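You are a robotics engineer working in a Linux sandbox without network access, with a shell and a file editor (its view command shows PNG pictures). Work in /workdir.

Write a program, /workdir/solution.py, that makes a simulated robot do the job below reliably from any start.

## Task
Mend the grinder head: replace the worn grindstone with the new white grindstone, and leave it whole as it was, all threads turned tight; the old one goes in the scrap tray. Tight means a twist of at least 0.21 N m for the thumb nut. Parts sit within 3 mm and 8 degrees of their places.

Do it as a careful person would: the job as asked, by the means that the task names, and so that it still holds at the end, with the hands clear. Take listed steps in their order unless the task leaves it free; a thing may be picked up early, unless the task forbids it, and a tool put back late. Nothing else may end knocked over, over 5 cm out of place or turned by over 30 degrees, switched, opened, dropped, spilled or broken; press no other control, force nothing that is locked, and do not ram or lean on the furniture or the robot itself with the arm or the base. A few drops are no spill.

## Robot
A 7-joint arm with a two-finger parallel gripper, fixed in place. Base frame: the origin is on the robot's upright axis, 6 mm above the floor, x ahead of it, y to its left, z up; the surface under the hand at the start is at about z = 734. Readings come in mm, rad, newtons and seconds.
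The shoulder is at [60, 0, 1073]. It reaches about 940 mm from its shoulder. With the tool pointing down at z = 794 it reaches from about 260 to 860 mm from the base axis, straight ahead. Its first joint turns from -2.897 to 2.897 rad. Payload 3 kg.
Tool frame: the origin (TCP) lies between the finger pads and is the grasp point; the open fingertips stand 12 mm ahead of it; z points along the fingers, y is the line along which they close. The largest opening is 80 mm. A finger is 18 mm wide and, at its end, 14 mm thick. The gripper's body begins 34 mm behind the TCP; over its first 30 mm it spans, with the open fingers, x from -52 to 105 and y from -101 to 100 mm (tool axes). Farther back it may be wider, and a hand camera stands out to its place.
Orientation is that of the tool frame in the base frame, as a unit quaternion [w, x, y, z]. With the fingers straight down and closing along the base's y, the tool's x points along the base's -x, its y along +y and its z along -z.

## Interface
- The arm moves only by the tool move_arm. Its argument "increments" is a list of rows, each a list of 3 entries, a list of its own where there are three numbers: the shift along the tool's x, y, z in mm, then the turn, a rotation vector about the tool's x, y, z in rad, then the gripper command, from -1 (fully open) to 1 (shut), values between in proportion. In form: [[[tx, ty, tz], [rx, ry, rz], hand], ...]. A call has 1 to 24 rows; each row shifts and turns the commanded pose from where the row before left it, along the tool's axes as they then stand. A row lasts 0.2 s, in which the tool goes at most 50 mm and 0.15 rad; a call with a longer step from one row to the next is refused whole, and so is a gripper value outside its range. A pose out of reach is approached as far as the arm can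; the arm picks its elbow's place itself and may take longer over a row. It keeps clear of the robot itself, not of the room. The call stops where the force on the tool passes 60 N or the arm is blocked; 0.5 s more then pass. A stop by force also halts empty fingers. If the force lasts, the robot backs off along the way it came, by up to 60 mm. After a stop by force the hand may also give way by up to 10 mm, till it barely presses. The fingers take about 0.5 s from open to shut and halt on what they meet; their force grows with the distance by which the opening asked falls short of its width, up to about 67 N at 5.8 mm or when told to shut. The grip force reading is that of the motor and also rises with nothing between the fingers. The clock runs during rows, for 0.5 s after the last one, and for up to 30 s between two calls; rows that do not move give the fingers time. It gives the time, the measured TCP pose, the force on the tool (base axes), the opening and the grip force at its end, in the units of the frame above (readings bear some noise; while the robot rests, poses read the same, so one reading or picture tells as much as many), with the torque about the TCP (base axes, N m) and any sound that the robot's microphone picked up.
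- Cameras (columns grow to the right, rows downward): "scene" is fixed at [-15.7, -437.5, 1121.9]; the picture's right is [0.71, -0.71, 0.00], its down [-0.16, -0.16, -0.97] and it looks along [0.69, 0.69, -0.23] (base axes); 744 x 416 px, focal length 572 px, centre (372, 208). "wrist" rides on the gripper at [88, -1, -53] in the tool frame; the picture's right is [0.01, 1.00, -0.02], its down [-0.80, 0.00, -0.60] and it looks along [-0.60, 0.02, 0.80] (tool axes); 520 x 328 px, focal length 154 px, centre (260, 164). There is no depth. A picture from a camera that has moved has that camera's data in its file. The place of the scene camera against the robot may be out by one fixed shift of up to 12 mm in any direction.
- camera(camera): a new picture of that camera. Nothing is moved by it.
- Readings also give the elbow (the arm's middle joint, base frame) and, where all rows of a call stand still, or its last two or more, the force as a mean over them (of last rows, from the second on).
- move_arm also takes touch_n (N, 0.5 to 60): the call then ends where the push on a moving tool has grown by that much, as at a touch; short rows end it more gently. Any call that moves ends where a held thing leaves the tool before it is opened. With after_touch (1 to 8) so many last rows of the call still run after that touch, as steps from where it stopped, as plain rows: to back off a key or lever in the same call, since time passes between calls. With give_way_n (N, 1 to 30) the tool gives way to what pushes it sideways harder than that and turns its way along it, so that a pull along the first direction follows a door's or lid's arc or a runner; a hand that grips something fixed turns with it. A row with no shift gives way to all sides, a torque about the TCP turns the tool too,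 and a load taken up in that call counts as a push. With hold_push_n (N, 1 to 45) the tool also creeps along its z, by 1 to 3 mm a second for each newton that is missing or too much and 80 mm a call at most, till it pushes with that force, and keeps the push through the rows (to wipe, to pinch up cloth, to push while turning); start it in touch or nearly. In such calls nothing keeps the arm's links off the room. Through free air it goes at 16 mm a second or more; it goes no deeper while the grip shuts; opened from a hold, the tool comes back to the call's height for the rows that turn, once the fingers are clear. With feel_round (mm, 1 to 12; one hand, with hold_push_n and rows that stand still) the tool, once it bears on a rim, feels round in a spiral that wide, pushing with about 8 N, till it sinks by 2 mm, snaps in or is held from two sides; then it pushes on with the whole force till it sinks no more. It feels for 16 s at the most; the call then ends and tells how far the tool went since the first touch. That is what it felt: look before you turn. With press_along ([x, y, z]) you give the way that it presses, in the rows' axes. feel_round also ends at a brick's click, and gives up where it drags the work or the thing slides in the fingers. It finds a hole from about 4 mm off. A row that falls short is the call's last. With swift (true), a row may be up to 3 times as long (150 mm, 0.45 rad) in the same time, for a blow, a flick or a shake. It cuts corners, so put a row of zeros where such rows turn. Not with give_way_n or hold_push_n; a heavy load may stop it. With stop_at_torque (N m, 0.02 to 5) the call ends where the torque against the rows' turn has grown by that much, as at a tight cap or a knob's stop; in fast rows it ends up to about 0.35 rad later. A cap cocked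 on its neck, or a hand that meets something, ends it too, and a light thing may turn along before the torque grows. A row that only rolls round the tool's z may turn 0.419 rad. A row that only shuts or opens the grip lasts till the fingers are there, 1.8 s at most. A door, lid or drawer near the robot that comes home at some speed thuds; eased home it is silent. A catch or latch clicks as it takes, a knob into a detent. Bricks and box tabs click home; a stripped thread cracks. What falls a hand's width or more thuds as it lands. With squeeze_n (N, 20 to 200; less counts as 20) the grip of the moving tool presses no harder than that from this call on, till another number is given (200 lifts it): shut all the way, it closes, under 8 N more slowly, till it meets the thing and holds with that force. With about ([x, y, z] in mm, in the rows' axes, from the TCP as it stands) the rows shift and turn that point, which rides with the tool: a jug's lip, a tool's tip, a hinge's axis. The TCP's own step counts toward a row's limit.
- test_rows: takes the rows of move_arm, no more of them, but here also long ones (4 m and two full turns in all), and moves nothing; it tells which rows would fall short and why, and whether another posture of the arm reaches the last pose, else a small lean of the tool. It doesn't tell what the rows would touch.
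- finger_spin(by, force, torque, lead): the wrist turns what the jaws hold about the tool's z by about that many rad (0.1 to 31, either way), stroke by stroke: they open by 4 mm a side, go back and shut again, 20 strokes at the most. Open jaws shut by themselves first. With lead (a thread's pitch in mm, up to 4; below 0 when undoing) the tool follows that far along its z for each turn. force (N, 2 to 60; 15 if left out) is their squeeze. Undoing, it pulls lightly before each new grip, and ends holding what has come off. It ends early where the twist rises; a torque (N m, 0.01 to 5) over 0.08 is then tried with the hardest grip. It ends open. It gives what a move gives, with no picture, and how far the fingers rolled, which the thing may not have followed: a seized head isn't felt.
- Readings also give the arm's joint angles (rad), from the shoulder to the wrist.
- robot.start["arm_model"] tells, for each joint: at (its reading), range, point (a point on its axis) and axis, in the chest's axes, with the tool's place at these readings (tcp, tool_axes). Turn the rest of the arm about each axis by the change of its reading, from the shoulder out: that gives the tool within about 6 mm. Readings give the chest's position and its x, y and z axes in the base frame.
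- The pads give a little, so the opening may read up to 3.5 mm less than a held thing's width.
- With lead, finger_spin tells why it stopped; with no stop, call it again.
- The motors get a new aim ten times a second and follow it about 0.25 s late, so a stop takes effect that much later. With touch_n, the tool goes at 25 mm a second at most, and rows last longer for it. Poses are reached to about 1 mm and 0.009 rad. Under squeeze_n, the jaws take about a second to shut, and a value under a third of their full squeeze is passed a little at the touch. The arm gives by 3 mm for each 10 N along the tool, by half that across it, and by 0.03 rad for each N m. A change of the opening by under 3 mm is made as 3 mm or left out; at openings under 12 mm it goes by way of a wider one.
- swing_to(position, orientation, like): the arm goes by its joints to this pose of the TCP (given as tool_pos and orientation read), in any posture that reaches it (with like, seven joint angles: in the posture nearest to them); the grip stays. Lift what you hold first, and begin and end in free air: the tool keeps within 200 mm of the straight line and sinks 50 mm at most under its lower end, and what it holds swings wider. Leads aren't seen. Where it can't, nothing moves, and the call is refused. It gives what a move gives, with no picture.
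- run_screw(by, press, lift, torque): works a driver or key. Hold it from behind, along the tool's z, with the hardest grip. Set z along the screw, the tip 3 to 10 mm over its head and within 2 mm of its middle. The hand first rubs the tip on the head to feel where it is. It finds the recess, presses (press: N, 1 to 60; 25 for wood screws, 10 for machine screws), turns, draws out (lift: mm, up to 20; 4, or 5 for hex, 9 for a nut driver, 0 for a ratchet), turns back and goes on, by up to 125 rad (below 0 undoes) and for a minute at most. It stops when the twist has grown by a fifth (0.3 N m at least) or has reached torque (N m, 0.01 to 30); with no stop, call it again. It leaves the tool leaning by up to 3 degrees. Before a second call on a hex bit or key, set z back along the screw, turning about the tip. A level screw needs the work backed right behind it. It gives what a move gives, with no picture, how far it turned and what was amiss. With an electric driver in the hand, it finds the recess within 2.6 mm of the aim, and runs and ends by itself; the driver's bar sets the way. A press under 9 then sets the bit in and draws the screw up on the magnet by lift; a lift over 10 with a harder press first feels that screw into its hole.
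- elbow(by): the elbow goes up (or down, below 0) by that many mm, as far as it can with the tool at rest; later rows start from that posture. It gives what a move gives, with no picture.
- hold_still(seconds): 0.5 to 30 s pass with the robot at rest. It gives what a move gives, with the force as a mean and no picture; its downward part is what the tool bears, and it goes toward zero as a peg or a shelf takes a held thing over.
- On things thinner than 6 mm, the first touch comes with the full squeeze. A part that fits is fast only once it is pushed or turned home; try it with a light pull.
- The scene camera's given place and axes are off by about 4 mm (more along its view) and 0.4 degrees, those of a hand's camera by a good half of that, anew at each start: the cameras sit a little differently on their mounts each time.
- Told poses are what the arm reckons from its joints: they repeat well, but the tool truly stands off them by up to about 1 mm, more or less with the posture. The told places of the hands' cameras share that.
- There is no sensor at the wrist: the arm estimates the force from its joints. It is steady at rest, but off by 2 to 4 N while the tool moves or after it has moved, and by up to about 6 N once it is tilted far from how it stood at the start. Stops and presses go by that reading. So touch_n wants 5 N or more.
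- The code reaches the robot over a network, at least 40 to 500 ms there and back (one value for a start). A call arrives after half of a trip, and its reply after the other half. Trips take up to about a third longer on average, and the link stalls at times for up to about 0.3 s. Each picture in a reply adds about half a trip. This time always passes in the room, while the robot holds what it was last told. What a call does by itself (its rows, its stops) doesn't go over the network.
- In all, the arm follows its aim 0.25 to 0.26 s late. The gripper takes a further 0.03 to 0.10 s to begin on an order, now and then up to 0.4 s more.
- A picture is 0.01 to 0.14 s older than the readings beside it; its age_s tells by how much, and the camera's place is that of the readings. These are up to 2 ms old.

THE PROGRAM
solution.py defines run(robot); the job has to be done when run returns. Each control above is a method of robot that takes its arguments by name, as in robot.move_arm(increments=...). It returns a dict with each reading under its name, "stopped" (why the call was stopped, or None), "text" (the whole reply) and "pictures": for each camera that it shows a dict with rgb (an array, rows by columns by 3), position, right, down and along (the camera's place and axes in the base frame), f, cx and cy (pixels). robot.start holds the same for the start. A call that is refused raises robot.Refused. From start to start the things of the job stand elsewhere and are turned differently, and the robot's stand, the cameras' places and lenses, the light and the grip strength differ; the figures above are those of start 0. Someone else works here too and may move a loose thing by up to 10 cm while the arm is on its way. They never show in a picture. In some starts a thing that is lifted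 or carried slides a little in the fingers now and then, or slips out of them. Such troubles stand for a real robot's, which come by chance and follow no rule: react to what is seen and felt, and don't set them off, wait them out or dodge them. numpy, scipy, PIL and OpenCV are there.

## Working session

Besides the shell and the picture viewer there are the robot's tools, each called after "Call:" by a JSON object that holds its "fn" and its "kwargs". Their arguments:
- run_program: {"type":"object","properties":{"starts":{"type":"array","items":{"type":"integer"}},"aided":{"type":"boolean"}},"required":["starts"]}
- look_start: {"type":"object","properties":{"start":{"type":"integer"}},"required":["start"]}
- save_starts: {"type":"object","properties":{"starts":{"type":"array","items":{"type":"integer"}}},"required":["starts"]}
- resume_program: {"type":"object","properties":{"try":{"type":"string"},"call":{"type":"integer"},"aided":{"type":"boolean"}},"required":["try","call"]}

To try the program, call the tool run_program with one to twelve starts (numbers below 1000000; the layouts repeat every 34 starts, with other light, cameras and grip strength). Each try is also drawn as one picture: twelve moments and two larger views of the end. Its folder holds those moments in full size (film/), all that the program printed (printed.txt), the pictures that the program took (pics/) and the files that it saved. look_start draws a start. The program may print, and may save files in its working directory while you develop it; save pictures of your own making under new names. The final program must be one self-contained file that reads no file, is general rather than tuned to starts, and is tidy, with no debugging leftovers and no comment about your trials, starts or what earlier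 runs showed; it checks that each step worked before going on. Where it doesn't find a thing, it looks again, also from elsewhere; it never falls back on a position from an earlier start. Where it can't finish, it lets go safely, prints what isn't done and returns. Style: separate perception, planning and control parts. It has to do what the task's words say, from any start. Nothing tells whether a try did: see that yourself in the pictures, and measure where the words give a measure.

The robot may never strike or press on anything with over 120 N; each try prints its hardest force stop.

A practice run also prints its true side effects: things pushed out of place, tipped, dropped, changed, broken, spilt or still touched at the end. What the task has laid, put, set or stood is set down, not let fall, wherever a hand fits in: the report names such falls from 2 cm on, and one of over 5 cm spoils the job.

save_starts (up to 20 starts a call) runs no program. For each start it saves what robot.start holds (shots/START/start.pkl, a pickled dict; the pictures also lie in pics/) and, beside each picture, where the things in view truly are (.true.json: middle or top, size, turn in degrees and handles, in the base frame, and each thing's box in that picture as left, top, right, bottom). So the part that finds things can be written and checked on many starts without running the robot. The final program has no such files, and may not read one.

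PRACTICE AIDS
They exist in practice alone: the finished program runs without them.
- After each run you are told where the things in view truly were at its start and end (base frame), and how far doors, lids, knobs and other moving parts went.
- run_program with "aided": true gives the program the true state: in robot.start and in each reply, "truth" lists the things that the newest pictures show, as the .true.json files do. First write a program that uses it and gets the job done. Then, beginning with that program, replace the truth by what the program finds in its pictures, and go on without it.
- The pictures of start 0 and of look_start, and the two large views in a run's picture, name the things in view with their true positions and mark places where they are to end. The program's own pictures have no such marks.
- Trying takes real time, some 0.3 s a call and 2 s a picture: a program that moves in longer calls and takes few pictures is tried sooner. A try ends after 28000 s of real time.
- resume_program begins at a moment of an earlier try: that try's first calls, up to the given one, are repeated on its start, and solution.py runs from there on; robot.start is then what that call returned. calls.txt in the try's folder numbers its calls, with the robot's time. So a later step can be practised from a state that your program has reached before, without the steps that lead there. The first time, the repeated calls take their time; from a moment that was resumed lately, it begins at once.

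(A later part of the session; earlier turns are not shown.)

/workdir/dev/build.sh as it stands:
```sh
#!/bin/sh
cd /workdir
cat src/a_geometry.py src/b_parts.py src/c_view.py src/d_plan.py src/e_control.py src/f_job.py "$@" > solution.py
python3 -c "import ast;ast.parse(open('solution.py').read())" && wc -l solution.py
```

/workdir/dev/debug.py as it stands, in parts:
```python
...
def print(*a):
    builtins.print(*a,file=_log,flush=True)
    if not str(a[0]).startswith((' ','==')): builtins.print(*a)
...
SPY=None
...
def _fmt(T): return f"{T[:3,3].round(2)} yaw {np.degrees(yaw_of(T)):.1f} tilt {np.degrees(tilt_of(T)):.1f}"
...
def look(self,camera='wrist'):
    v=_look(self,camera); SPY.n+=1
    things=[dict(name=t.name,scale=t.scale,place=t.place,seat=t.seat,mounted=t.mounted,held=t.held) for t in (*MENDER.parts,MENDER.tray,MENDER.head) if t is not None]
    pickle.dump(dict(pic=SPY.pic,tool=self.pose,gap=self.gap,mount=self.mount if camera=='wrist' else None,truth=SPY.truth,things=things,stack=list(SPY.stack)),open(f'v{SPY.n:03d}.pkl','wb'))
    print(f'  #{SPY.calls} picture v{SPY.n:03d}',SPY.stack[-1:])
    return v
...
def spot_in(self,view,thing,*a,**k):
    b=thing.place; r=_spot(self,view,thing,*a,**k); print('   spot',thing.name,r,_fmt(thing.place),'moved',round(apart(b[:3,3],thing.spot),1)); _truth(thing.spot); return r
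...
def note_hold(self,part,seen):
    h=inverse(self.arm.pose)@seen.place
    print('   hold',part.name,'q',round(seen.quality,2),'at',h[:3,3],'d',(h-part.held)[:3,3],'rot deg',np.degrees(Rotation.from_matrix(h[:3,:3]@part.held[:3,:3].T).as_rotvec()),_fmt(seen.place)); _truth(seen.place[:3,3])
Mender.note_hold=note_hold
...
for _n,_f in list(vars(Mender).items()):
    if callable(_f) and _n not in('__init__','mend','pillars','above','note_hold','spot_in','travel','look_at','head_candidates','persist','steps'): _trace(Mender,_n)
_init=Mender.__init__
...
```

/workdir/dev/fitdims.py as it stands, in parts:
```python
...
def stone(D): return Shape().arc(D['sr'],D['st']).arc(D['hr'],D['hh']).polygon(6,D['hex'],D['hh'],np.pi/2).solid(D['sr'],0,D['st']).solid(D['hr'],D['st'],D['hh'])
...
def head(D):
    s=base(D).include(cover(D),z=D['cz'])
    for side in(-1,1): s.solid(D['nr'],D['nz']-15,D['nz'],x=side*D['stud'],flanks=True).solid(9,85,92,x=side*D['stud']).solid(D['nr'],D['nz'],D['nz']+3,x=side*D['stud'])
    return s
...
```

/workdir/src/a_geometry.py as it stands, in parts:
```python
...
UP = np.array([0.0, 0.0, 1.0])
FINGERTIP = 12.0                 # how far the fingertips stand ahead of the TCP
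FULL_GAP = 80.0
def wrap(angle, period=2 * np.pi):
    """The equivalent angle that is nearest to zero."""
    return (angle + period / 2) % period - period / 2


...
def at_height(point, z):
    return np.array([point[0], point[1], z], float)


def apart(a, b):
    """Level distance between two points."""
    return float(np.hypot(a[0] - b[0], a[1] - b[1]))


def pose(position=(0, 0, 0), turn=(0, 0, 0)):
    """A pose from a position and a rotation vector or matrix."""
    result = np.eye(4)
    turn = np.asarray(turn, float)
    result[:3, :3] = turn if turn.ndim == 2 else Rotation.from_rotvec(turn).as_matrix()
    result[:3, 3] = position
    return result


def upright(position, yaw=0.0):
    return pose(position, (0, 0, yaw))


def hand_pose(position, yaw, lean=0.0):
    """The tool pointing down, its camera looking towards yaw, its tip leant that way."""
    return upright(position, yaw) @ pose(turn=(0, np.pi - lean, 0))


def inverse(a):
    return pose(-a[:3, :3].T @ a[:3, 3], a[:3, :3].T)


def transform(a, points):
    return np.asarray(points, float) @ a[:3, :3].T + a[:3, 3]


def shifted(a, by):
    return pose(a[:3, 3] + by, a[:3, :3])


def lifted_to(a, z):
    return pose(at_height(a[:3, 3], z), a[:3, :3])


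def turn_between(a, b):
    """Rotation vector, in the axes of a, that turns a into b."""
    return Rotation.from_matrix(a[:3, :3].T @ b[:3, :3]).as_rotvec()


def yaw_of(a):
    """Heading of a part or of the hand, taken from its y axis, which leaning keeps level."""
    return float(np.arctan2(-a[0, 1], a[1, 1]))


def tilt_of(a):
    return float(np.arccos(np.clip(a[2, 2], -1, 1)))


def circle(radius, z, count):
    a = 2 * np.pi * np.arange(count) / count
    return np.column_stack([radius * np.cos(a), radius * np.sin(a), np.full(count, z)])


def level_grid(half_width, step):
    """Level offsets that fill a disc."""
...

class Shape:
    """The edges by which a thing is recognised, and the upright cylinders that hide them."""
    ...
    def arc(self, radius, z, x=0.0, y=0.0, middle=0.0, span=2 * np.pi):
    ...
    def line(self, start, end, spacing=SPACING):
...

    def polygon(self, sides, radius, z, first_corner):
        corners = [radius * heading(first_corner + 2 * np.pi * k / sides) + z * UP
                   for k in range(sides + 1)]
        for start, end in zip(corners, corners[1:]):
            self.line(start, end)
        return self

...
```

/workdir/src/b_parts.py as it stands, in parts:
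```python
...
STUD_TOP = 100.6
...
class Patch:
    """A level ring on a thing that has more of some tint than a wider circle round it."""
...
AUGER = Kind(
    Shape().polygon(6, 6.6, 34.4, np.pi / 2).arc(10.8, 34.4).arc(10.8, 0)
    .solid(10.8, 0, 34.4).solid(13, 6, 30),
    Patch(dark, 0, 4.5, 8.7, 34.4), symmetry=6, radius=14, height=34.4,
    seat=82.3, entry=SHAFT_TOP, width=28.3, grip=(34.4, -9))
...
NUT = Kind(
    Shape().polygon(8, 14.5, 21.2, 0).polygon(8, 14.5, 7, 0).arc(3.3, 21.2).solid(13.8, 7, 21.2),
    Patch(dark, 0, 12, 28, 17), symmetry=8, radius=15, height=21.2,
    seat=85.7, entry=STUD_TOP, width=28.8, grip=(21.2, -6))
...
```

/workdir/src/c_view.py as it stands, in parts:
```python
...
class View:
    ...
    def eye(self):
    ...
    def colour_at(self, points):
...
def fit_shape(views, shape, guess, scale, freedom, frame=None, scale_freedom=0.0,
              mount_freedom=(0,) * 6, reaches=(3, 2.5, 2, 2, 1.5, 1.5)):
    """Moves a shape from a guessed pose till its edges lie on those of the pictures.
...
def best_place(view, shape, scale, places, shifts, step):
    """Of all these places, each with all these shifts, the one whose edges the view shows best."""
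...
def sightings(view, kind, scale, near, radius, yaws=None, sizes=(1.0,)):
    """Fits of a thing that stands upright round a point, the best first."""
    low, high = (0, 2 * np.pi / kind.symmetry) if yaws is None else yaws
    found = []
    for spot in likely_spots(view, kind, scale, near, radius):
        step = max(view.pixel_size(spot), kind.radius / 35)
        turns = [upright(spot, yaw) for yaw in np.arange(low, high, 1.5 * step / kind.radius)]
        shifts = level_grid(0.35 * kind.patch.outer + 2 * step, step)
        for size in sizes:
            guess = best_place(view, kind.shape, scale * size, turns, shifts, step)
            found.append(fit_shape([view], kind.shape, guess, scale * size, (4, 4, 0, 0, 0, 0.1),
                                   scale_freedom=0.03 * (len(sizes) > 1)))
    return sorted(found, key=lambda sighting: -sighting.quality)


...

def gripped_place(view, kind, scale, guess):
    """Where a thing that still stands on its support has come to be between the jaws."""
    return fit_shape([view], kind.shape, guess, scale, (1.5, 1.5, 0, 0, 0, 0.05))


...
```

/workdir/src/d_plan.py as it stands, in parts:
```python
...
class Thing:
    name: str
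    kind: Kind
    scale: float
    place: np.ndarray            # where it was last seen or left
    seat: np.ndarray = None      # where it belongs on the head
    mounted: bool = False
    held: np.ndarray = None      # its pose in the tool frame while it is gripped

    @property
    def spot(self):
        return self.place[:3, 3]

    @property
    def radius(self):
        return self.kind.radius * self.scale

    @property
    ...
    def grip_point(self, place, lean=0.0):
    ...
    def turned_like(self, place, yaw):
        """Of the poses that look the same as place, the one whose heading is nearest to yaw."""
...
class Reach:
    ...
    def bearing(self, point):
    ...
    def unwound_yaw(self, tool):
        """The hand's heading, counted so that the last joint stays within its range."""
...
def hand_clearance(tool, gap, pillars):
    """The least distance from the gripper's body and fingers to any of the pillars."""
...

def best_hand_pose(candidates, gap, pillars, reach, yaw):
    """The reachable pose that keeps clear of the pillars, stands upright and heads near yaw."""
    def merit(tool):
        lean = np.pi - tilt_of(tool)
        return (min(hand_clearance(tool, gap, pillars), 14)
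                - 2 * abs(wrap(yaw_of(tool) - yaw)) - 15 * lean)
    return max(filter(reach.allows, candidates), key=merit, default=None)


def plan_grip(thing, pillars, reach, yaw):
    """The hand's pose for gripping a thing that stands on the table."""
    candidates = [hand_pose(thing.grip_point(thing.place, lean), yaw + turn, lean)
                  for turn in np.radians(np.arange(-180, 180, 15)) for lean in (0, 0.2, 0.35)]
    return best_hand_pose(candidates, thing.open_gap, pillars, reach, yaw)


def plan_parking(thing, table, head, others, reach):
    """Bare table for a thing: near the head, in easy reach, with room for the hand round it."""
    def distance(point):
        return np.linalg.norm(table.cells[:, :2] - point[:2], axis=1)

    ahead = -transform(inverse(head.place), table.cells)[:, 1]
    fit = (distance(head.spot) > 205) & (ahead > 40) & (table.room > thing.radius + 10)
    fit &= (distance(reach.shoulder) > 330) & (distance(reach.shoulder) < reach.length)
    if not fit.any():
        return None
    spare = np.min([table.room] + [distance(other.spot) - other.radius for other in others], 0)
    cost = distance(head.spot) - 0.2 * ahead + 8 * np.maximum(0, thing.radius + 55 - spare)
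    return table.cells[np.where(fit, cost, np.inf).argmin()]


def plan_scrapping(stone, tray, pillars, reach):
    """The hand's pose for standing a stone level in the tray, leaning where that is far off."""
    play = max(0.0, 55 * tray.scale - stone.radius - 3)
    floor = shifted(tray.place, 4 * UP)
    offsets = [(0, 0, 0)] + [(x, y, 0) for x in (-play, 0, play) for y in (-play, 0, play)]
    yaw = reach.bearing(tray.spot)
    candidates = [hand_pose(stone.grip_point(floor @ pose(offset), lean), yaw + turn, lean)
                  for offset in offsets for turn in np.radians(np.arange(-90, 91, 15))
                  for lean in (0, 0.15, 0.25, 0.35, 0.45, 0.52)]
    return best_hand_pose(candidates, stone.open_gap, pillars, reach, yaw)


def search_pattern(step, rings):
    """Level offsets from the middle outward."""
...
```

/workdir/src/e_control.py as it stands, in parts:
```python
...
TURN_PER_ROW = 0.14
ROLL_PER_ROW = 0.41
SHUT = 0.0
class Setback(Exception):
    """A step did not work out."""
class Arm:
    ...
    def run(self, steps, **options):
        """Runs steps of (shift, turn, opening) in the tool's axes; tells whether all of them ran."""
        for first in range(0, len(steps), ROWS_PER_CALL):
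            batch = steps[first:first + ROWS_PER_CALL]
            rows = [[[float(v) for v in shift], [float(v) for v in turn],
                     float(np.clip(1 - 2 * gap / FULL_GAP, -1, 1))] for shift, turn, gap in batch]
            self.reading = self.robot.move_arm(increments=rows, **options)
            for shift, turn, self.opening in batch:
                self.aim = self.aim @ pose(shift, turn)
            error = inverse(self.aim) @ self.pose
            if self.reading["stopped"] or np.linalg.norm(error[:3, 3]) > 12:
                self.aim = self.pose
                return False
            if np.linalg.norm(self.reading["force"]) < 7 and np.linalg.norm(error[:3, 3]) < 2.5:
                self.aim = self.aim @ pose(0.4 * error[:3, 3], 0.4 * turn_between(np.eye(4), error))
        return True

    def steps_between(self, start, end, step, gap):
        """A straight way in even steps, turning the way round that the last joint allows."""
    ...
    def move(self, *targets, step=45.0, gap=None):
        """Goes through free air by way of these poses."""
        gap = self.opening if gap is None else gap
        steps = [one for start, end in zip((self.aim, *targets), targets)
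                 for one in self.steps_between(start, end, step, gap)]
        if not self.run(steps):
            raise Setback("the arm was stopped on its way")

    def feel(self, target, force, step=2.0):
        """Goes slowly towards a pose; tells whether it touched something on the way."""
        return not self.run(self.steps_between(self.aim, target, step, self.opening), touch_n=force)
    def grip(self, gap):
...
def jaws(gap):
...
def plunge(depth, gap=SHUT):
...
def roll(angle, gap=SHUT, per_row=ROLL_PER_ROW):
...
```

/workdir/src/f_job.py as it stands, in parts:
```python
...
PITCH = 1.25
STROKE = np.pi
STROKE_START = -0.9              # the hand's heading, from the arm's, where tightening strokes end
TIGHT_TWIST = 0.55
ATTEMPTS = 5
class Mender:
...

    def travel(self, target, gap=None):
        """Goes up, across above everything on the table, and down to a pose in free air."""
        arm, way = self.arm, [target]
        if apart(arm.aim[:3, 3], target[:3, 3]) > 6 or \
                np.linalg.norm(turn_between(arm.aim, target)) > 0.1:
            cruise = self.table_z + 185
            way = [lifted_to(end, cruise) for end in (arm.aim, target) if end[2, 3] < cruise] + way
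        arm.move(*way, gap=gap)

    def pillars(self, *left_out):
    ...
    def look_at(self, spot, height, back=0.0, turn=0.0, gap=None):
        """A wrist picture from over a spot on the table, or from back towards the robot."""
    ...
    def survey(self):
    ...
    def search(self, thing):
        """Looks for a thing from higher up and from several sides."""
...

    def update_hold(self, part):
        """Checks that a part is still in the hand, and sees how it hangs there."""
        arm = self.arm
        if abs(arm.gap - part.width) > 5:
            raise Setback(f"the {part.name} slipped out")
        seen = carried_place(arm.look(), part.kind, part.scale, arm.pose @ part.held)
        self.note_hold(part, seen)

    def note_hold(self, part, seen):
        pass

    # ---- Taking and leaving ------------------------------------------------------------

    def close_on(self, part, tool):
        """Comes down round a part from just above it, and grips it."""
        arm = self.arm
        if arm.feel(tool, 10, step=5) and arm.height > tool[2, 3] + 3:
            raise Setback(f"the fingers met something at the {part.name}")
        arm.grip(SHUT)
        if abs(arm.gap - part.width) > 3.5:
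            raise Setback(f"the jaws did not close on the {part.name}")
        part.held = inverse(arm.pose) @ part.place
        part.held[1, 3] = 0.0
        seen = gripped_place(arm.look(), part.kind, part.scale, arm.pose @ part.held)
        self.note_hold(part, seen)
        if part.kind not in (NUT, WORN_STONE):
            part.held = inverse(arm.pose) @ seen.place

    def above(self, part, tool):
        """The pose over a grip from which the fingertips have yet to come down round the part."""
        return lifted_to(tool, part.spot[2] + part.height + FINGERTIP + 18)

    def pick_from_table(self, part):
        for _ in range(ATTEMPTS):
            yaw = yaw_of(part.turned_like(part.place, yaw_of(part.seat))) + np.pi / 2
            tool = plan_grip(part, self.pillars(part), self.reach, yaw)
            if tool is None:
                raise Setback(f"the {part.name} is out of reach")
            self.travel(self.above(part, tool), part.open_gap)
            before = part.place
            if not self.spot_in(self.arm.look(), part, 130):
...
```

```bash
cd /workdir && python3 - <<'EOF'
def sub(p,pairs):
    s=open(p).read()
    for a,b in pairs:
        assert s.count(a)==1,(p,a,s.count(a))
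        s=s.replace(a,b)
    open(p,'w').write(s)
sub('src/a_geometry.py',[("def polygon(self, sides, radius, z, first_corner):","def polygon(self, sides, radius, z, first_corner, spacing=SPACING):"),("            self.line(start, end)\n","            self.line(start, end, spacing)\n"),
('''def pose(position''','''def passes_at(start, end, point):
    """How near a level way from start to end comes to a point."""
    way = end[:2] - start[:2]
    share = np.clip((point[:2] - start[:2]) @ way / (way @ way + 1e-9), 0, 1)
    return apart(start[:2] + share * way, point)


def pose(position''')])
sub('src/b_parts.py',[("Shape().polygon(6, 6.6, 34.4, np.pi / 2).arc(10.8, 34.4).arc(10.8, 0)","Shape().polygon(6, 6.6, 34.4, np.pi / 2, 1).arc(10.8, 34.4).arc(10.8, 0)"),("Patch(dark, 0, 12, 28, 17)","Patch(dark, 0, 12, 32, 14)")])
s=open('src/c_view.py').read(); s=s[:s.index('def gripped_place')]; open('src/c_view.py','w').write(s)
sub('src/c_view.py',[("shifts = level_grid(0.35 * kind.patch.outer + 2 * step, step)","shifts = level_grid(min(0.3 * kind.patch.around, 18) + 2 * step, step)")])
open('src/c_view.py','a').write('''def turned_by_bore(views, place, scale):
    """The auger's pose, turned so that it matches the dark corners of its six-sided bore."""
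    ring = np.vstack([circle(radius, AUGER.height, 120) for radius in (5.65, 6.15, 6.65)])
    wave = np.exp(6j * np.arctan2(ring[:, 1], ring[:, 0]))
    total = sum(view.colour_at(transform(place, ring * scale)).sum(1) @ wave for view in views)
    return place @ upright((0, 0, 0), np.angle(total) / 6)


def refit(views, kind, scale, guess, freedom, frame=None):
    """A close fit of a part whose pose is known to a few millimetres."""
    seen = fit_shape(views, kind.shape, guess, scale, freedom, frame,
                     reaches=(4, 3, 3, 2, 2, 2, 1.5, 1.5))
    if kind is AUGER:
        seen.place = turned_by_bore(views, seen.place, scale)
    return seen


def carried_place(view, kind, scale, guess):
    """Where a part hangs between the jaws, in which it may have slid or swung."""
    tool, freedom = view.tool, (3, 0.3, 3, 0, 0.05, 0.05)
    swung = [tool @ pose(turn=(0, angle, 0)) @ inverse(tool) @ guess
             for angle in np.arange(-0.4, 0.41, 0.05)]
    slides = level_grid(14, 1) @ np.array([tool[:3, 0], tool[:3, 2], tool[:3, 1]])
    kept, moved = (refit([view], kind, scale, start, freedom, tool)
                   for start in (guess, best_place(view, kind.shape, scale, swung, slides, 1)))
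    return moved if moved.quality > kept.quality + 0.08 else kept


''')
sub('src/d_plan.py',[
('''    held: np.ndarray = None      # its pose in the tool frame while it is gripped
''','''    held: np.ndarray = None      # its pose in the tool frame while it is gripped
    looks: np.ndarray = None     # the same, as the wrist camera alone made it out
'''),
('''def best_hand_pose(candidates, gap, pillars, reach, yaw):
    """The reachable pose that keeps clear of the pillars, stands upright and heads near yaw."""
    def merit(tool):
        lean = np.pi - tilt_of(tool)
        return (min(hand_clearance(tool, gap, pillars), 14)
                - 2 * abs(wrap(yaw_of(tool) - yaw)) - 15 * lean)''','''def best_hand_pose(candidates, gap, pillars, reach, spot, yaw):
    """A reachable pose clear of the pillars, if possible upright, over spot and heading at yaw."""
    def merit(tool):
        return (min(hand_clearance(tool, gap, pillars), 14) - 15 * (np.pi - tilt_of(tool))
                - 0.15 * apart(tool[:3, 3], spot) - 2 * abs(wrap(yaw_of(tool) - yaw)))'''),
('''    return best_hand_pose(candidates, thing.open_gap, pillars, reach, yaw)
''','''    return best_hand_pose(candidates, thing.open_gap, pillars, reach, thing.spot, yaw)


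def plan_release(thing, place, ways, pillars, reach, yaw):
    """Of so many ways round to bring a held thing to a place, the one that suits the hand."""
    candidates = [place @ upright((0, 0, 0), 2 * np.pi * k / ways) @ inverse(thing.held)
                  for k in range(ways)]
    tool = best_hand_pose(candidates, thing.open_gap, pillars, reach, place[:3, 3], yaw)
    return None if tool is None else tool @ thing.held
'''),
('''    cost = distance(head.spot) - 0.2 * ahead + 8 * np.maximum(0, thing.radius + 55 - spare)
''','''    crowding = np.maximum(0, max(thing.radius + 20, 60) - spare)
    cost = distance(thing.seat[:3, 3]) - 0.2 * ahead + 8 * crowding
'''),
("best_hand_pose(candidates, stone.open_gap, pillars, reach, yaw)","best_hand_pose(candidates, stone.open_gap, pillars, reach, tray.spot, yaw)"),
])
sub('src/e_control.py',[('''            error = inverse(self.aim) @ self.pose
            if self.reading["stopped"] or np.linalg.norm(error[:3, 3]) > 12:
                self.aim = self.pose
                return False
            if np.linalg.norm(self.reading["force"]) < 7 and np.linalg.norm(error[:3, 3]) < 2.5:
                self.aim = self.aim @ pose(0.4 * error[:3, 3], 0.4 * turn_between(np.eye(4), error))
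''','''            if self.reading["stopped"] or np.linalg.norm((self.pose - self.aim)[:3, 3]) > 15:
                self.aim = self.pose
                return False
'''),
('''            raise Setback("the arm was stopped on its way")
''','''            raise Setback("the arm was stopped on its way")
        error = (inverse(self.aim) @ self.pose)[:3, 3]
        self.aim = self.aim @ pose(0.4 * error, 0.4 * turn_between(self.aim, self.pose))
''')])
s=open('src/f_job.py').read()
s=s[:s.index("    def update_hold(")]
s=s.replace('''    def travel(self, target, gap=None):
        """Goes up, across above everything on the table, and down to a pose in free air."""
        arm, way = self.arm, [target]
        if apart(arm.aim[:3, 3], target[:3, 3]) > 6 or \\
                np.linalg.norm(turn_between(arm.aim, target)) > 0.1:
            cruise = self.table_z + 185
            way = [lifted_to(end, cruise) for end in (arm.aim, target) if end[2, 3] < cruise] + way
        arm.move(*way, gap=gap)
''','''    def travel(self, target, gap=None, cruise=None, step=45.0):
        """Goes up, across above everything on the table, and down to a pose in free air."""
        cruise = self.table_z + 175 if cruise is None else cruise
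        corners = [lifted_to(end, cruise) for end in (self.arm.aim, target) if end[2, 3] < cruise]
        self.arm.move(*corners, target, gap=gap, step=step)

    def carry(self, part, place):
        """Brings a held part to a pose in free air, no higher than it has to go."""
        cover, start = self.stack[0], self.arm.aim[:3, 3]
        foot = self.table_z + part.kind.entry * part.scale + 10
        if cover.mounted and passes_at(start, place[:3, 3], cover.spot) < 65 * cover.scale:
            foot = cover.spot[2] + cover.height + 10
        target = place @ inverse(part.held)
        self.travel(target, cruise=foot + target[2, 3] - place[2, 3], step=30)
''')
s+='''    def update_hold(self, part):
        """Checks that a part is still in the hand and notes how it hangs; tells if it has slid."""
        arm = self.arm
        self.check_hold(part)
        seen = carried_place(arm.look(), part.kind, part.scale, arm.pose @ part.looks)
        looks = inverse(arm.pose) @ seen.place
        self.note_hold(part, seen)
        return False

    def note_hold(self, part, seen):
        pass

    def check_hold(self, part):
        if abs(self.arm.gap - part.width) > 4:
            raise Setback(f"the {part.name} is not between the jaws")

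    # ---- Taking and leaving ------------------------------------------------------------

    def above(self, part, tool):
        """The pose over a grip from which the fingertips have yet to come down round the part."""
        return lifted_to(tool, part.spot[2] + part.height + FINGERTIP + 12)

    def reach_round(self, part, tool):
        """Brings the open jaws down round a part."""
        arm = self.arm
        self.travel(self.above(part, tool), part.open_gap)
        if arm.feel(tool, 10, step=5) and arm.height > tool[2, 3] + 3:
            raise Setback(f"the fingers met something at the {part.name}")

    def shut_on(self, part):
        arm = self.arm
        arm.grip(SHUT)
        self.check_hold(part)
        part.held = inverse(arm.pose) @ part.place
        part.held[1, 3] = 0.0
        part.looks = part.held

    def pick_from_table(self, part, yaw):
        """Takes a part up with the hand heading near yaw(), and measures how it is held."""
        arm, kind, scale = self.arm, part.kind, part.scale
        for _ in range(2 * ATTEMPTS):
            before = part.spot
            top_view = self.look_at(before, 135, back=-45, gap=part.open_gap)
            if not self.spot_in(top_view, part, 130):
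                self.search(part)
            elif apart(before, part.spot) < 5:
                break
        part.place = refit([top_view], kind, scale, part.place, (2, 2, 0, 0, 0, 0.1)).place
        tool = plan_grip(part, self.pillars(part), self.reach, yaw())
        if tool is None:
            raise Setback(f"the {part.name} is out of reach")
        self.reach_round(part, tool)
        free = refit([top_view, arm.look()], kind, scale, part.place, (2, 2, 1.5, 0, 0, 0.1))
        self.note_hold(part, free)
        if free.quality < 0.42:
            raise Setback(f"the {part.name} is no longer where it was")
        part.place = free.place
        self.shut_on(part)
        view = arm.look()
        gripped = refit([view], kind, scale, arm.pose @ part.held, (2, 2, 0, 0, 0, 0.1))
        self.note_hold(part, gripped)
        part.held = inverse(arm.pose) @ gripped.place
        part.looks = inverse(arm.pose) @ carried_place(view, kind, scale, gripped.place).place
        arm.move(shifted(arm.aim, 12 * UP), step=8)

    def pick_from_head(self, part, lean=0.0):
        self.reach_round(part, hand_pose(part.grip_point(part.place, lean), self.square_yaw, lean))
        self.shut_on(part)
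        self.draw_off(part)

    def draw_off(self, part):
        arm = self.arm
        rise = self.table_z + part.kind.entry * part.scale + 6 - (arm.aim @ part.held)[2, 3]
        stuck = arm.feel(shifted(arm.aim, rise * UP), 50, step=5)
        self.check_hold(part)
        if stuck:
            raise Setback(f"the {part.name} does not come off")
        part.mounted = False

    def let_go(self, part):
        arm = self.arm
        held = arm.pose @ part.held
        part.place, part.held = upright(held[:3, 3], yaw_of(held)), None
        arm.grip(part.open_gap)
        arm.move(self.above(part, arm.aim), step=20)

    def set_down(self, part, place):
        arm = self.arm
        self.carry(part, shifted(place, 40 * UP))
        self.update_hold(part)
        tool = place @ inverse(part.held)
        if arm.feel(shifted(tool, 8 * UP), 10, step=5):
            raise Setback(f"something is in the way of the {part.name}")
        if not arm.feel(shifted(tool, -8 * UP), 6):
            raise Setback(f"nothing bears the {part.name}")
        self.check_hold(part)
        self.let_go(part)

    def park(self, part):
        others = [t for t in (*self.parts, self.tray) if t is not part and not t.mounted]
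        spot = plan_parking(part, self.table, self.head, others, self.reach)
        if spot is None:
            raise Setback(f"there is no room for the {part.name}")
        aim = self.arm.aim
        self.set_down(part, plan_release(part, upright(spot, yaw_of(aim @ part.held)), 24,
                                         self.pillars(part), self.reach, yaw_of(aim)))

    def slide_on(self, part, seat, slack):
        """Lowers a held part over its shaft or studs till it is within slack of a pose."""
        arm = self.arm
        entry = self.table_z + part.kind.entry * part.scale
        self.carry(part, lifted_to(seat, entry + 10))
        self.update_hold(part)
        for offset in search_pattern(1.0, 2):
            goal = shifted(seat, offset)
            arm.move(lifted_to(goal, entry + 4) @ inverse(part.held), step=5)
            arm.feel(shifted(goal, -5 * UP) @ inverse(part.held), 10, step=3)
            self.check_hold(part)
            if (arm.pose @ part.held)[2, 3] < seat[2, 3] + slack:
                return
            arm.move(shifted(arm.aim, (entry + 4 - (arm.aim @ part.held)[2, 3]) * UP), step=5)
        raise Setback(f"the {part.name} does not go on")

    # ---- Threads -----------------------------------------------------------------------

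    def stroke_ends(self, nut):
        """The hand's headings between which it swings a nut: after and before tightening."""
        low = self.reach.bearing(nut.seat[:3, 3]) - 0.9
        return low, low + STROKE

    def is_threaded(self):
        """Pulls lightly at the gripped nut, and tells whether it held."""
        arm = self.arm
        height = arm.height
        pull = height + 5 - arm.aim[2, 3]
        arm.run(plunge(-pull))
        held = arm.height - height < 2.5
        if held:
            arm.run(plunge(pull))
        return held

    def regrip(self, nut, yaw, height):
        """Opens the jaws, swings them round the nut to a heading and shuts them again."""
        arm, gap = self.arm, nut.width + 10
        tool = hand_pose(at_height(nut.seat[:3, 3], height), yaw_of(arm.aim))
        arm.run(jaws(gap) + arm.steps_between(arm.aim, tool, 10, gap)
                + roll(self.reach.unwound_yaw(tool) - yaw, gap) + jaws(SHUT))
        self.check_hold(nut)

    def unscrew(self, nut):
        arm, yaw = self.arm, self.stroke_ends(nut)[0]
        self.reach_round(nut, hand_pose(nut.grip_point(nut.place), yaw))
        self.shut_on(nut)
        loose = lifted_to(nut.seat, self.table_z + FIRST_THREAD * nut.scale)
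        for stroke in range(30):
            arm.run(roll(-STROKE))
            nut.place = lifted_to(nut.seat, min(nut.spot[2] + PITCH / 2, loose[2, 3]))
            nut.held = nut.looks = inverse(arm.pose) @ loose
            if loose[2, 3] - nut.spot[2] < 3.5 and not self.is_threaded():
                return self.draw_off(nut)
            self.regrip(nut, yaw, nut.grip_point(nut.place)[2])
        raise Setback(f"the {nut.name} does not come undone")

    def screw_on(self, nut):
        arm, yaw = self.arm, self.stroke_ends(nut)[1]
        loose = upright(at_height(nut.seat[:3, 3], self.table_z + FIRST_THREAD * nut.scale),
                        yaw + yaw_of(arm.aim @ nut.held) - yaw_of(arm.aim))
        self.slide_on(nut, loose, 3)
        arm.run(plunge(2))
        nut.mounted, nut.place = True, loose
        idle_twists = [arm.twist]
        for stroke in range(24):
            gentle = stroke == 0 or nut.spot[2] < nut.seat[2, 3] + 1.5
            if arm.run(roll(STROKE, per_row=TURN_PER_ROW if gentle else ROLL_PER_ROW),
                       stop_at_torque=0.35):
                idle_twists.append(arm.twist)
            elif self.tighten(nut, np.median(idle_twists)):
                self.let_go(nut)
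                nut.place = nut.seat
                return
            if stroke == 0 and not self.is_threaded():
                raise Setback(f"the {nut.name} did not take the thread")
            nut.place = lifted_to(nut.seat, max(nut.spot[2] - PITCH / 2, nut.seat[2, 3]))
            self.regrip(nut, yaw, nut.grip_point(nut.place)[2] - 1)
        raise Setback(f"the {nut.name} does not get tight")

    def tighten(self, nut, idle_twist):
        """Turns on in small steps while the stroke lasts; tells whether the nut is tight."""
        arm, twists = self.arm, []
        while self.reach.unwound_yaw(arm.aim) > self.stroke_ends(nut)[0]:
            arm.run(roll(0.1))
            twists.append(arm.twist - idle_twist)
            if len(twists) >= 3 and min(twists[-3:]) > 0.4 and np.mean(twists[-3:]) > TIGHT_TWIST:
                return True
            if len(twists) >= 12 and np.mean(twists[-12:]) > 0.33:
                return True
        return False

    # ---- The steps ---------------------------------------------------------------------

    def take_off(self, part):
        if not part.mounted:
            return
        if part.kind is NUT:
            self.unscrew(part)
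        else:
            self.pick_from_head(part)
        self.park(part)

    def scrap(self, stone):
        tool = plan_scrapping(stone, self.tray, self.pillars(stone), self.reach)
        self.pick_from_head(stone, np.pi - tilt_of(tool))
        for _ in range(ATTEMPTS):
            self.carry(stone, lifted_to(tool @ stone.held, self.table_z + 120))
            before = self.tray.spot
            if not self.spot_in(self.arm.look(), self.tray, 130):
                self.search(self.tray)
            tool = plan_scrapping(stone, self.tray, self.pillars(stone), self.reach)
            if apart(before, self.tray.spot) < 15:
                break
        place = tool @ stone.held
        self.set_down(stone, upright(at_height(place[:3, 3], self.table_z + 4), yaw_of(place)))

    def put_on(self, part):
        if part.kind is NUT:
            self.pick_from_table(part, lambda: self.stroke_ends(part)[1])
            return self.screw_on(part)
        self.pick_from_table(
            part, lambda: yaw_of(part.turned_like(part.place, yaw_of(part.seat))) + np.pi / 2)
        self.slide_on(part, plan_release(part, part.seat, part.kind.symmetry, self.pillars(part),
                                         self.reach, self.square_yaw), 2)
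        self.let_go(part)
        part.mounted = True

    def recover(self, part):
        """Frees the hand after a setback, and finds out where the part has got to."""
        arm = self.arm
        if part.held is not None and not part.mounted and abs(arm.gap - part.width) < 4:
            return self.park(part)
        lost, part.held = part.held is not None and not part.mounted, None
        arm.grip(part.open_gap)
        arm.move(lifted_to(arm.aim, self.table_z + 175))
        if lost:
            part.place = upright(at_height(arm.aim[:3, 3], self.table_z), yaw_of(part.place))
            self.search(part)

    def persist(self, step, part):
        for attempts_left in reversed(range(ATTEMPTS)):
            try:
                return step(part)
            except Setback:
                if not attempts_left:
                    raise
                self.recover(part)

    def mend(self):
        self.survey()
        for part in self.nuts + self.stack:
            self.persist(self.take_off, part)
        self.persist(self.scrap, self.worn)
        for part in [self.white] + self.stack[::-1] + self.nuts:
            self.persist(self.put_on, part)
        self.look_at(self.head.spot, 300, back=120, gap=FULL_GAP)


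def run(robot):
    Mender(robot).mend()
'''
s=s.replace("STROKE_START = -0.9              # the hand's heading, from the arm's, where tightening strokes end\n","FIRST_THREAD = STUD_TOP - 7       # height of the foot of a nut that is about to take the thread\n")
open('src/f_job.py','w').write(s)
sub('dev/debug.py',[("""    h=inverse(self.arm.pose)@seen.place
    print('   hold',part.name,'q',round(seen.quality,2),'at',h[:3,3],'d',(h-part.held)[:3,3],'rot deg',np.degrees(Rotation.from_matrix(h[:3,:3]@part.held[:3,:3].T).as_rotvec()),_fmt(seen.place))""","""    h=inverse(self.arm.pose)@seen.place; ref=inverse(self.arm.pose)@part.place if part.held is None else part.looks
    print('   hold',SPY.stack[-1][:6],part.name,'q',round(seen.quality,2),'at',h[:3,3],'d',(h-ref)[:3,3],'rot deg',np.degrees(Rotation.from_matrix(h[:3,:3]@ref[:3,:3].T).as_rotvec()),_fmt(seen.place))"""),("held=t.held)","held=t.held,looks=t.looks)"),("'persist','steps')","'persist','steps','stroke_ends','check_hold')")])
EOF
cat > dev/sub.py <<'EOF'
def sub(p,pairs):
    s=open(p).read()
    for a,b in pairs:
        assert s.count(a)==1,(p,a,s.count(a))
        s=s.replace(a,b)
    open(p,'w').write(s)
def between(p,a,b,new):
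    s=open(p).read(); i=s.index(a); j=s.index(b,i+1) if b else len(s)
    open(p,'w').write(s[:i]+new+s[j:])
EOF
cat > dev/x_capture.py <<'EOF'
_so=Mender.slide_on
def slide_on(self,part,seat,slack):
    arm=self.arm
    entry=self.table_z+part.kind.entry*part.scale
    self.carry(part,lifted_to(seat,entry+10))
    if part.name!='right thumb nut':
      tests=[(np.array(d),) for d in ((1,0,0),(-1,0,0),(0,1,0),(0,-1,0))]
      deep={'cover':92,'upper plate':84}.get(part.name,part.kind.entry-8)
      for (d,) in tests:
        for m in (1.0,2.0,3.0):
            goal=shifted(seat,self.head.place[:3,:3]@d*m)
            arm.move(lifted_to(goal,entry+4)@inverse(part.held),step=5)
            t=arm.feel(lifted_to(goal,self.table_z+deep*part.scale)@inverse(part.held),10,step=3)
            h=arm.pose@part.held
            print(' CAP',part.name,d[:2]*m,'touch',t,'foot',round((h[2,3]-self.table_z)/part.scale,1),'xy',(self.head.place[:3,:3].T@(h-seat)[:3,3])[:2],'F',arm.reading['force'])
            self.check_hold(part)
            arm.move(shifted(arm.aim,(entry+4-(arm.aim@part.held)[2,3])*UP),step=8)
            if t and h[2,3]-self.table_z>(deep+4)*part.scale: break
    return _so(self,part,seat,slack)
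Mender.slide_on=slide_on
EOF
dev/build.sh dev/debug.py dev/x_capture.py
```

```text
1404 solution.py
```

Call:
{"fn": "run_program", "kwargs": {"starts": [1,3,7,8], "aided": true}}

```text
start 1: the program ran to its end; ended at 1607 s after 787 calls; force stops 0; side effects: none; picture: runs/016_start1/film.png
truly, at the start (base frame, mm): white grindstone middle [629.0, -8.0, 750.0], turned -81.0 degrees; upper grinding plate middle [804.0, 18.0, 818.0], turned -94.0 degrees; throat cover middle [804.0, 18.0, 841.0], turned -94.0 degrees; thumb nut middle [809.0, 90.0, 836.0], turned 9.0 degrees; thumb nut middle [798.0, -54.0, 834.0], turned -94.0 degrees; millhead scrap top [793.0, 246.0, 740.0], turned -83.0 degrees
truly, at the end (base frame, mm): feed auger middle [804.0, 18.0, 837.0], turned -94.0 degrees; upper grinding plate middle [804.0, 18.0, 818.0], turned -94.0 degrees; throat cover middle [804.0, 18.0, 841.0], turned -94.0 degrees; thumb nut middle [809.0, 90.0, 834.0], turned -121.0 degrees; thumb nut middle [798.0, -54.0, 834.0], turned -7.0 degrees; worn grindstone middle [794.0, 246.0, 754.0], turned -72.0 degrees; millhead scrap top [793.0, 246.0, 740.0], turned -83.0 degrees; scrap tray middle [793.0, 246.0, 751.0], turned -83.0 degrees
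!! SETBACK slide_on(upper plate) the upper plate does not go on
!! SETBACK slide_on(upper plate) the upper plate does not go on
!! SETBACK slide_on(left thumb nut) the left thumb nut does not go on

start 3: the program ran to its end; ended at 836 s after 456 calls; force stops 0; side effects: none; picture: runs/016_start3/film.png
truly, at the start (base frame, mm): white grindstone middle [612.0, 345.0, 757.0], turned -12.0 degrees; feed auger middle [559.0, 575.0, 844.0], turned -51.0 degrees; upper grinding plate middle [559.0, 575.0, 825.0], turned -51.0 degrees; throat cover middle [559.0, 575.0, 848.0], turned -51.0 degrees; thumb nut middle [514.0, 631.0, 841.0], turned -51.0 degrees; thumb nut middle [604.0, 518.0, 843.0], turned -170.0 degrees; millhead scrap top [435.0, 741.0, 747.0], turned -72.0 degrees
truly, at the end (base frame, mm): feed auger middle [559.0, 574.0, 844.0], turned -50.0 degrees; upper grinding plate middle [559.0, 575.0, 825.0], turned -51.0 degrees; throat cover middle [559.0, 574.0, 848.0], turned -52.0 degrees; thumb nut middle [514.0, 631.0, 841.0], turned -29.0 degrees; thumb nut middle [604.0, 518.0, 841.0], turned 25.0 degrees; worn grindstone middle [436.0, 740.0, 761.0], turned -42.0 degrees; millhead scrap top [435.0, 741.0, 747.0], turned -72.0 degrees; scrap tray middle [435.0, 741.0, 757.0], turned -72.0 degrees

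start 7: the program ran to its end; ended at 53 s after 32 calls; force stops 0; side effects: millhead cover is still touched; picture: runs/016_start7/film.png
truly, at the start (base frame, mm): white grindstone middle [256.0, 712.0, 750.0], turned -120.0 degrees; upper grinding plate middle [338.0, 566.0, 819.0], turned -47.0 degrees; throat cover middle [338.0, 566.0, 842.0], turned -47.0 degrees; thumb nut middle [288.0, 619.0, 836.0], turned -107.0 degrees; thumb nut middle [388.0, 512.0, 835.0], turned -47.0 degrees; millhead scrap top [564.0, 585.0, 739.0], turned -44.0 degrees
truly, at the end (base frame, mm): white grindstone middle [256.0, 712.0, 750.0], turned -120.0 degrees; upper grinding plate middle [338.0, 566.0, 819.0], turned -47.0 degrees; throat cover middle [338.0, 566.0, 842.0], turned -47.0 degrees; thumb nut middle [288.0, 619.0, 836.0], turned -107.0 degrees; thumb nut middle [388.0, 512.0, 835.0], turned -47.0 degrees; scrap tray middle [564.0, 585.0, 749.0], turned -44.0 degrees; leaflet middle [553.0, 853.0, 859.0], turned -44.0 degrees
!! SETBACK reach_round(left thumb nut) the fingers met something at the left thumb nut
!! SETBACK reach_round(left thumb nut) the fingers met something at the left thumb nut
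!! SETBACK reach_round(left thumb nut) the fingers met something at the left thumb nut
!! SETBACK reach_round(left thumb nut) the fingers met something at the left thumb nut
!! SETBACK reach_round(left thumb nut) the fingers met something at the left thumb nut
*k)
                ~^^^^^^^^^^^^^
  File "solution.py", line 1186, in unscrew
    self.reach_round(nut, hand_pose(nut.grip_point(nut.place), yaw))
    ~~~~~~~~~~~~~~~~^^^^^^^^^^^^^^^^^^^^^^^^^^^^^^^^^^^^^^^^^^^^^^^^
  File "solution.py", line 1334, in g
    try: return f(self,*a,**k)
                ~^^^^^^^^^^^^^
  File "solution.py", line 1062, in reach_round
    raise Setback(f"the fingers met something at the {part.name}")
<run_path>.Setback: the fingers met something at the left thumb nut

start 8: the program ran to its end; ended at 803 s after 449 calls; force stops 0; side effects: none; picture: runs/016_start8/film.png
truly, at the start (base frame, mm): white grindstone middle [533.0, 321.0, 761.0], turned -62.0 degrees; upper grinding plate middle [575.0, 500.0, 826.0], turned -50.0 degrees; throat cover middle [575.0, 500.0, 847.0], turned -50.0 degrees; thumb nut middle [531.0, 553.0, 841.0], turned -50.0 degrees; thumb nut middle [619.0, 448.0, 841.0], turned 32.0 degrees; millhead scrap top [408.0, 565.0, 752.0], turned -48.0 degrees
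truly, at the end (base frame, mm): feed auger middle [575.0, 500.0, 844.0], turned -51.0 degrees; upper grinding plate middle [575.0, 501.0, 826.0], turned -50.0 degrees; throat cover middle [575.0, 500.0, 847.0], turned -50.0 degrees; thumb nut middle [531.0, 553.0, 841.0], turned -29.0 degrees; thumb nut middle [619.0, 448.0, 841.0], turned 51.0 degrees; worn grindstone middle [411.0, 569.0, 766.0], turned -62.0 degrees; millhead scrap top [408.0, 565.0, 752.0], turned -48.0 degrees; scrap tray middle [408.0, 565.0, 763.0], turned -48.0 degrees
```

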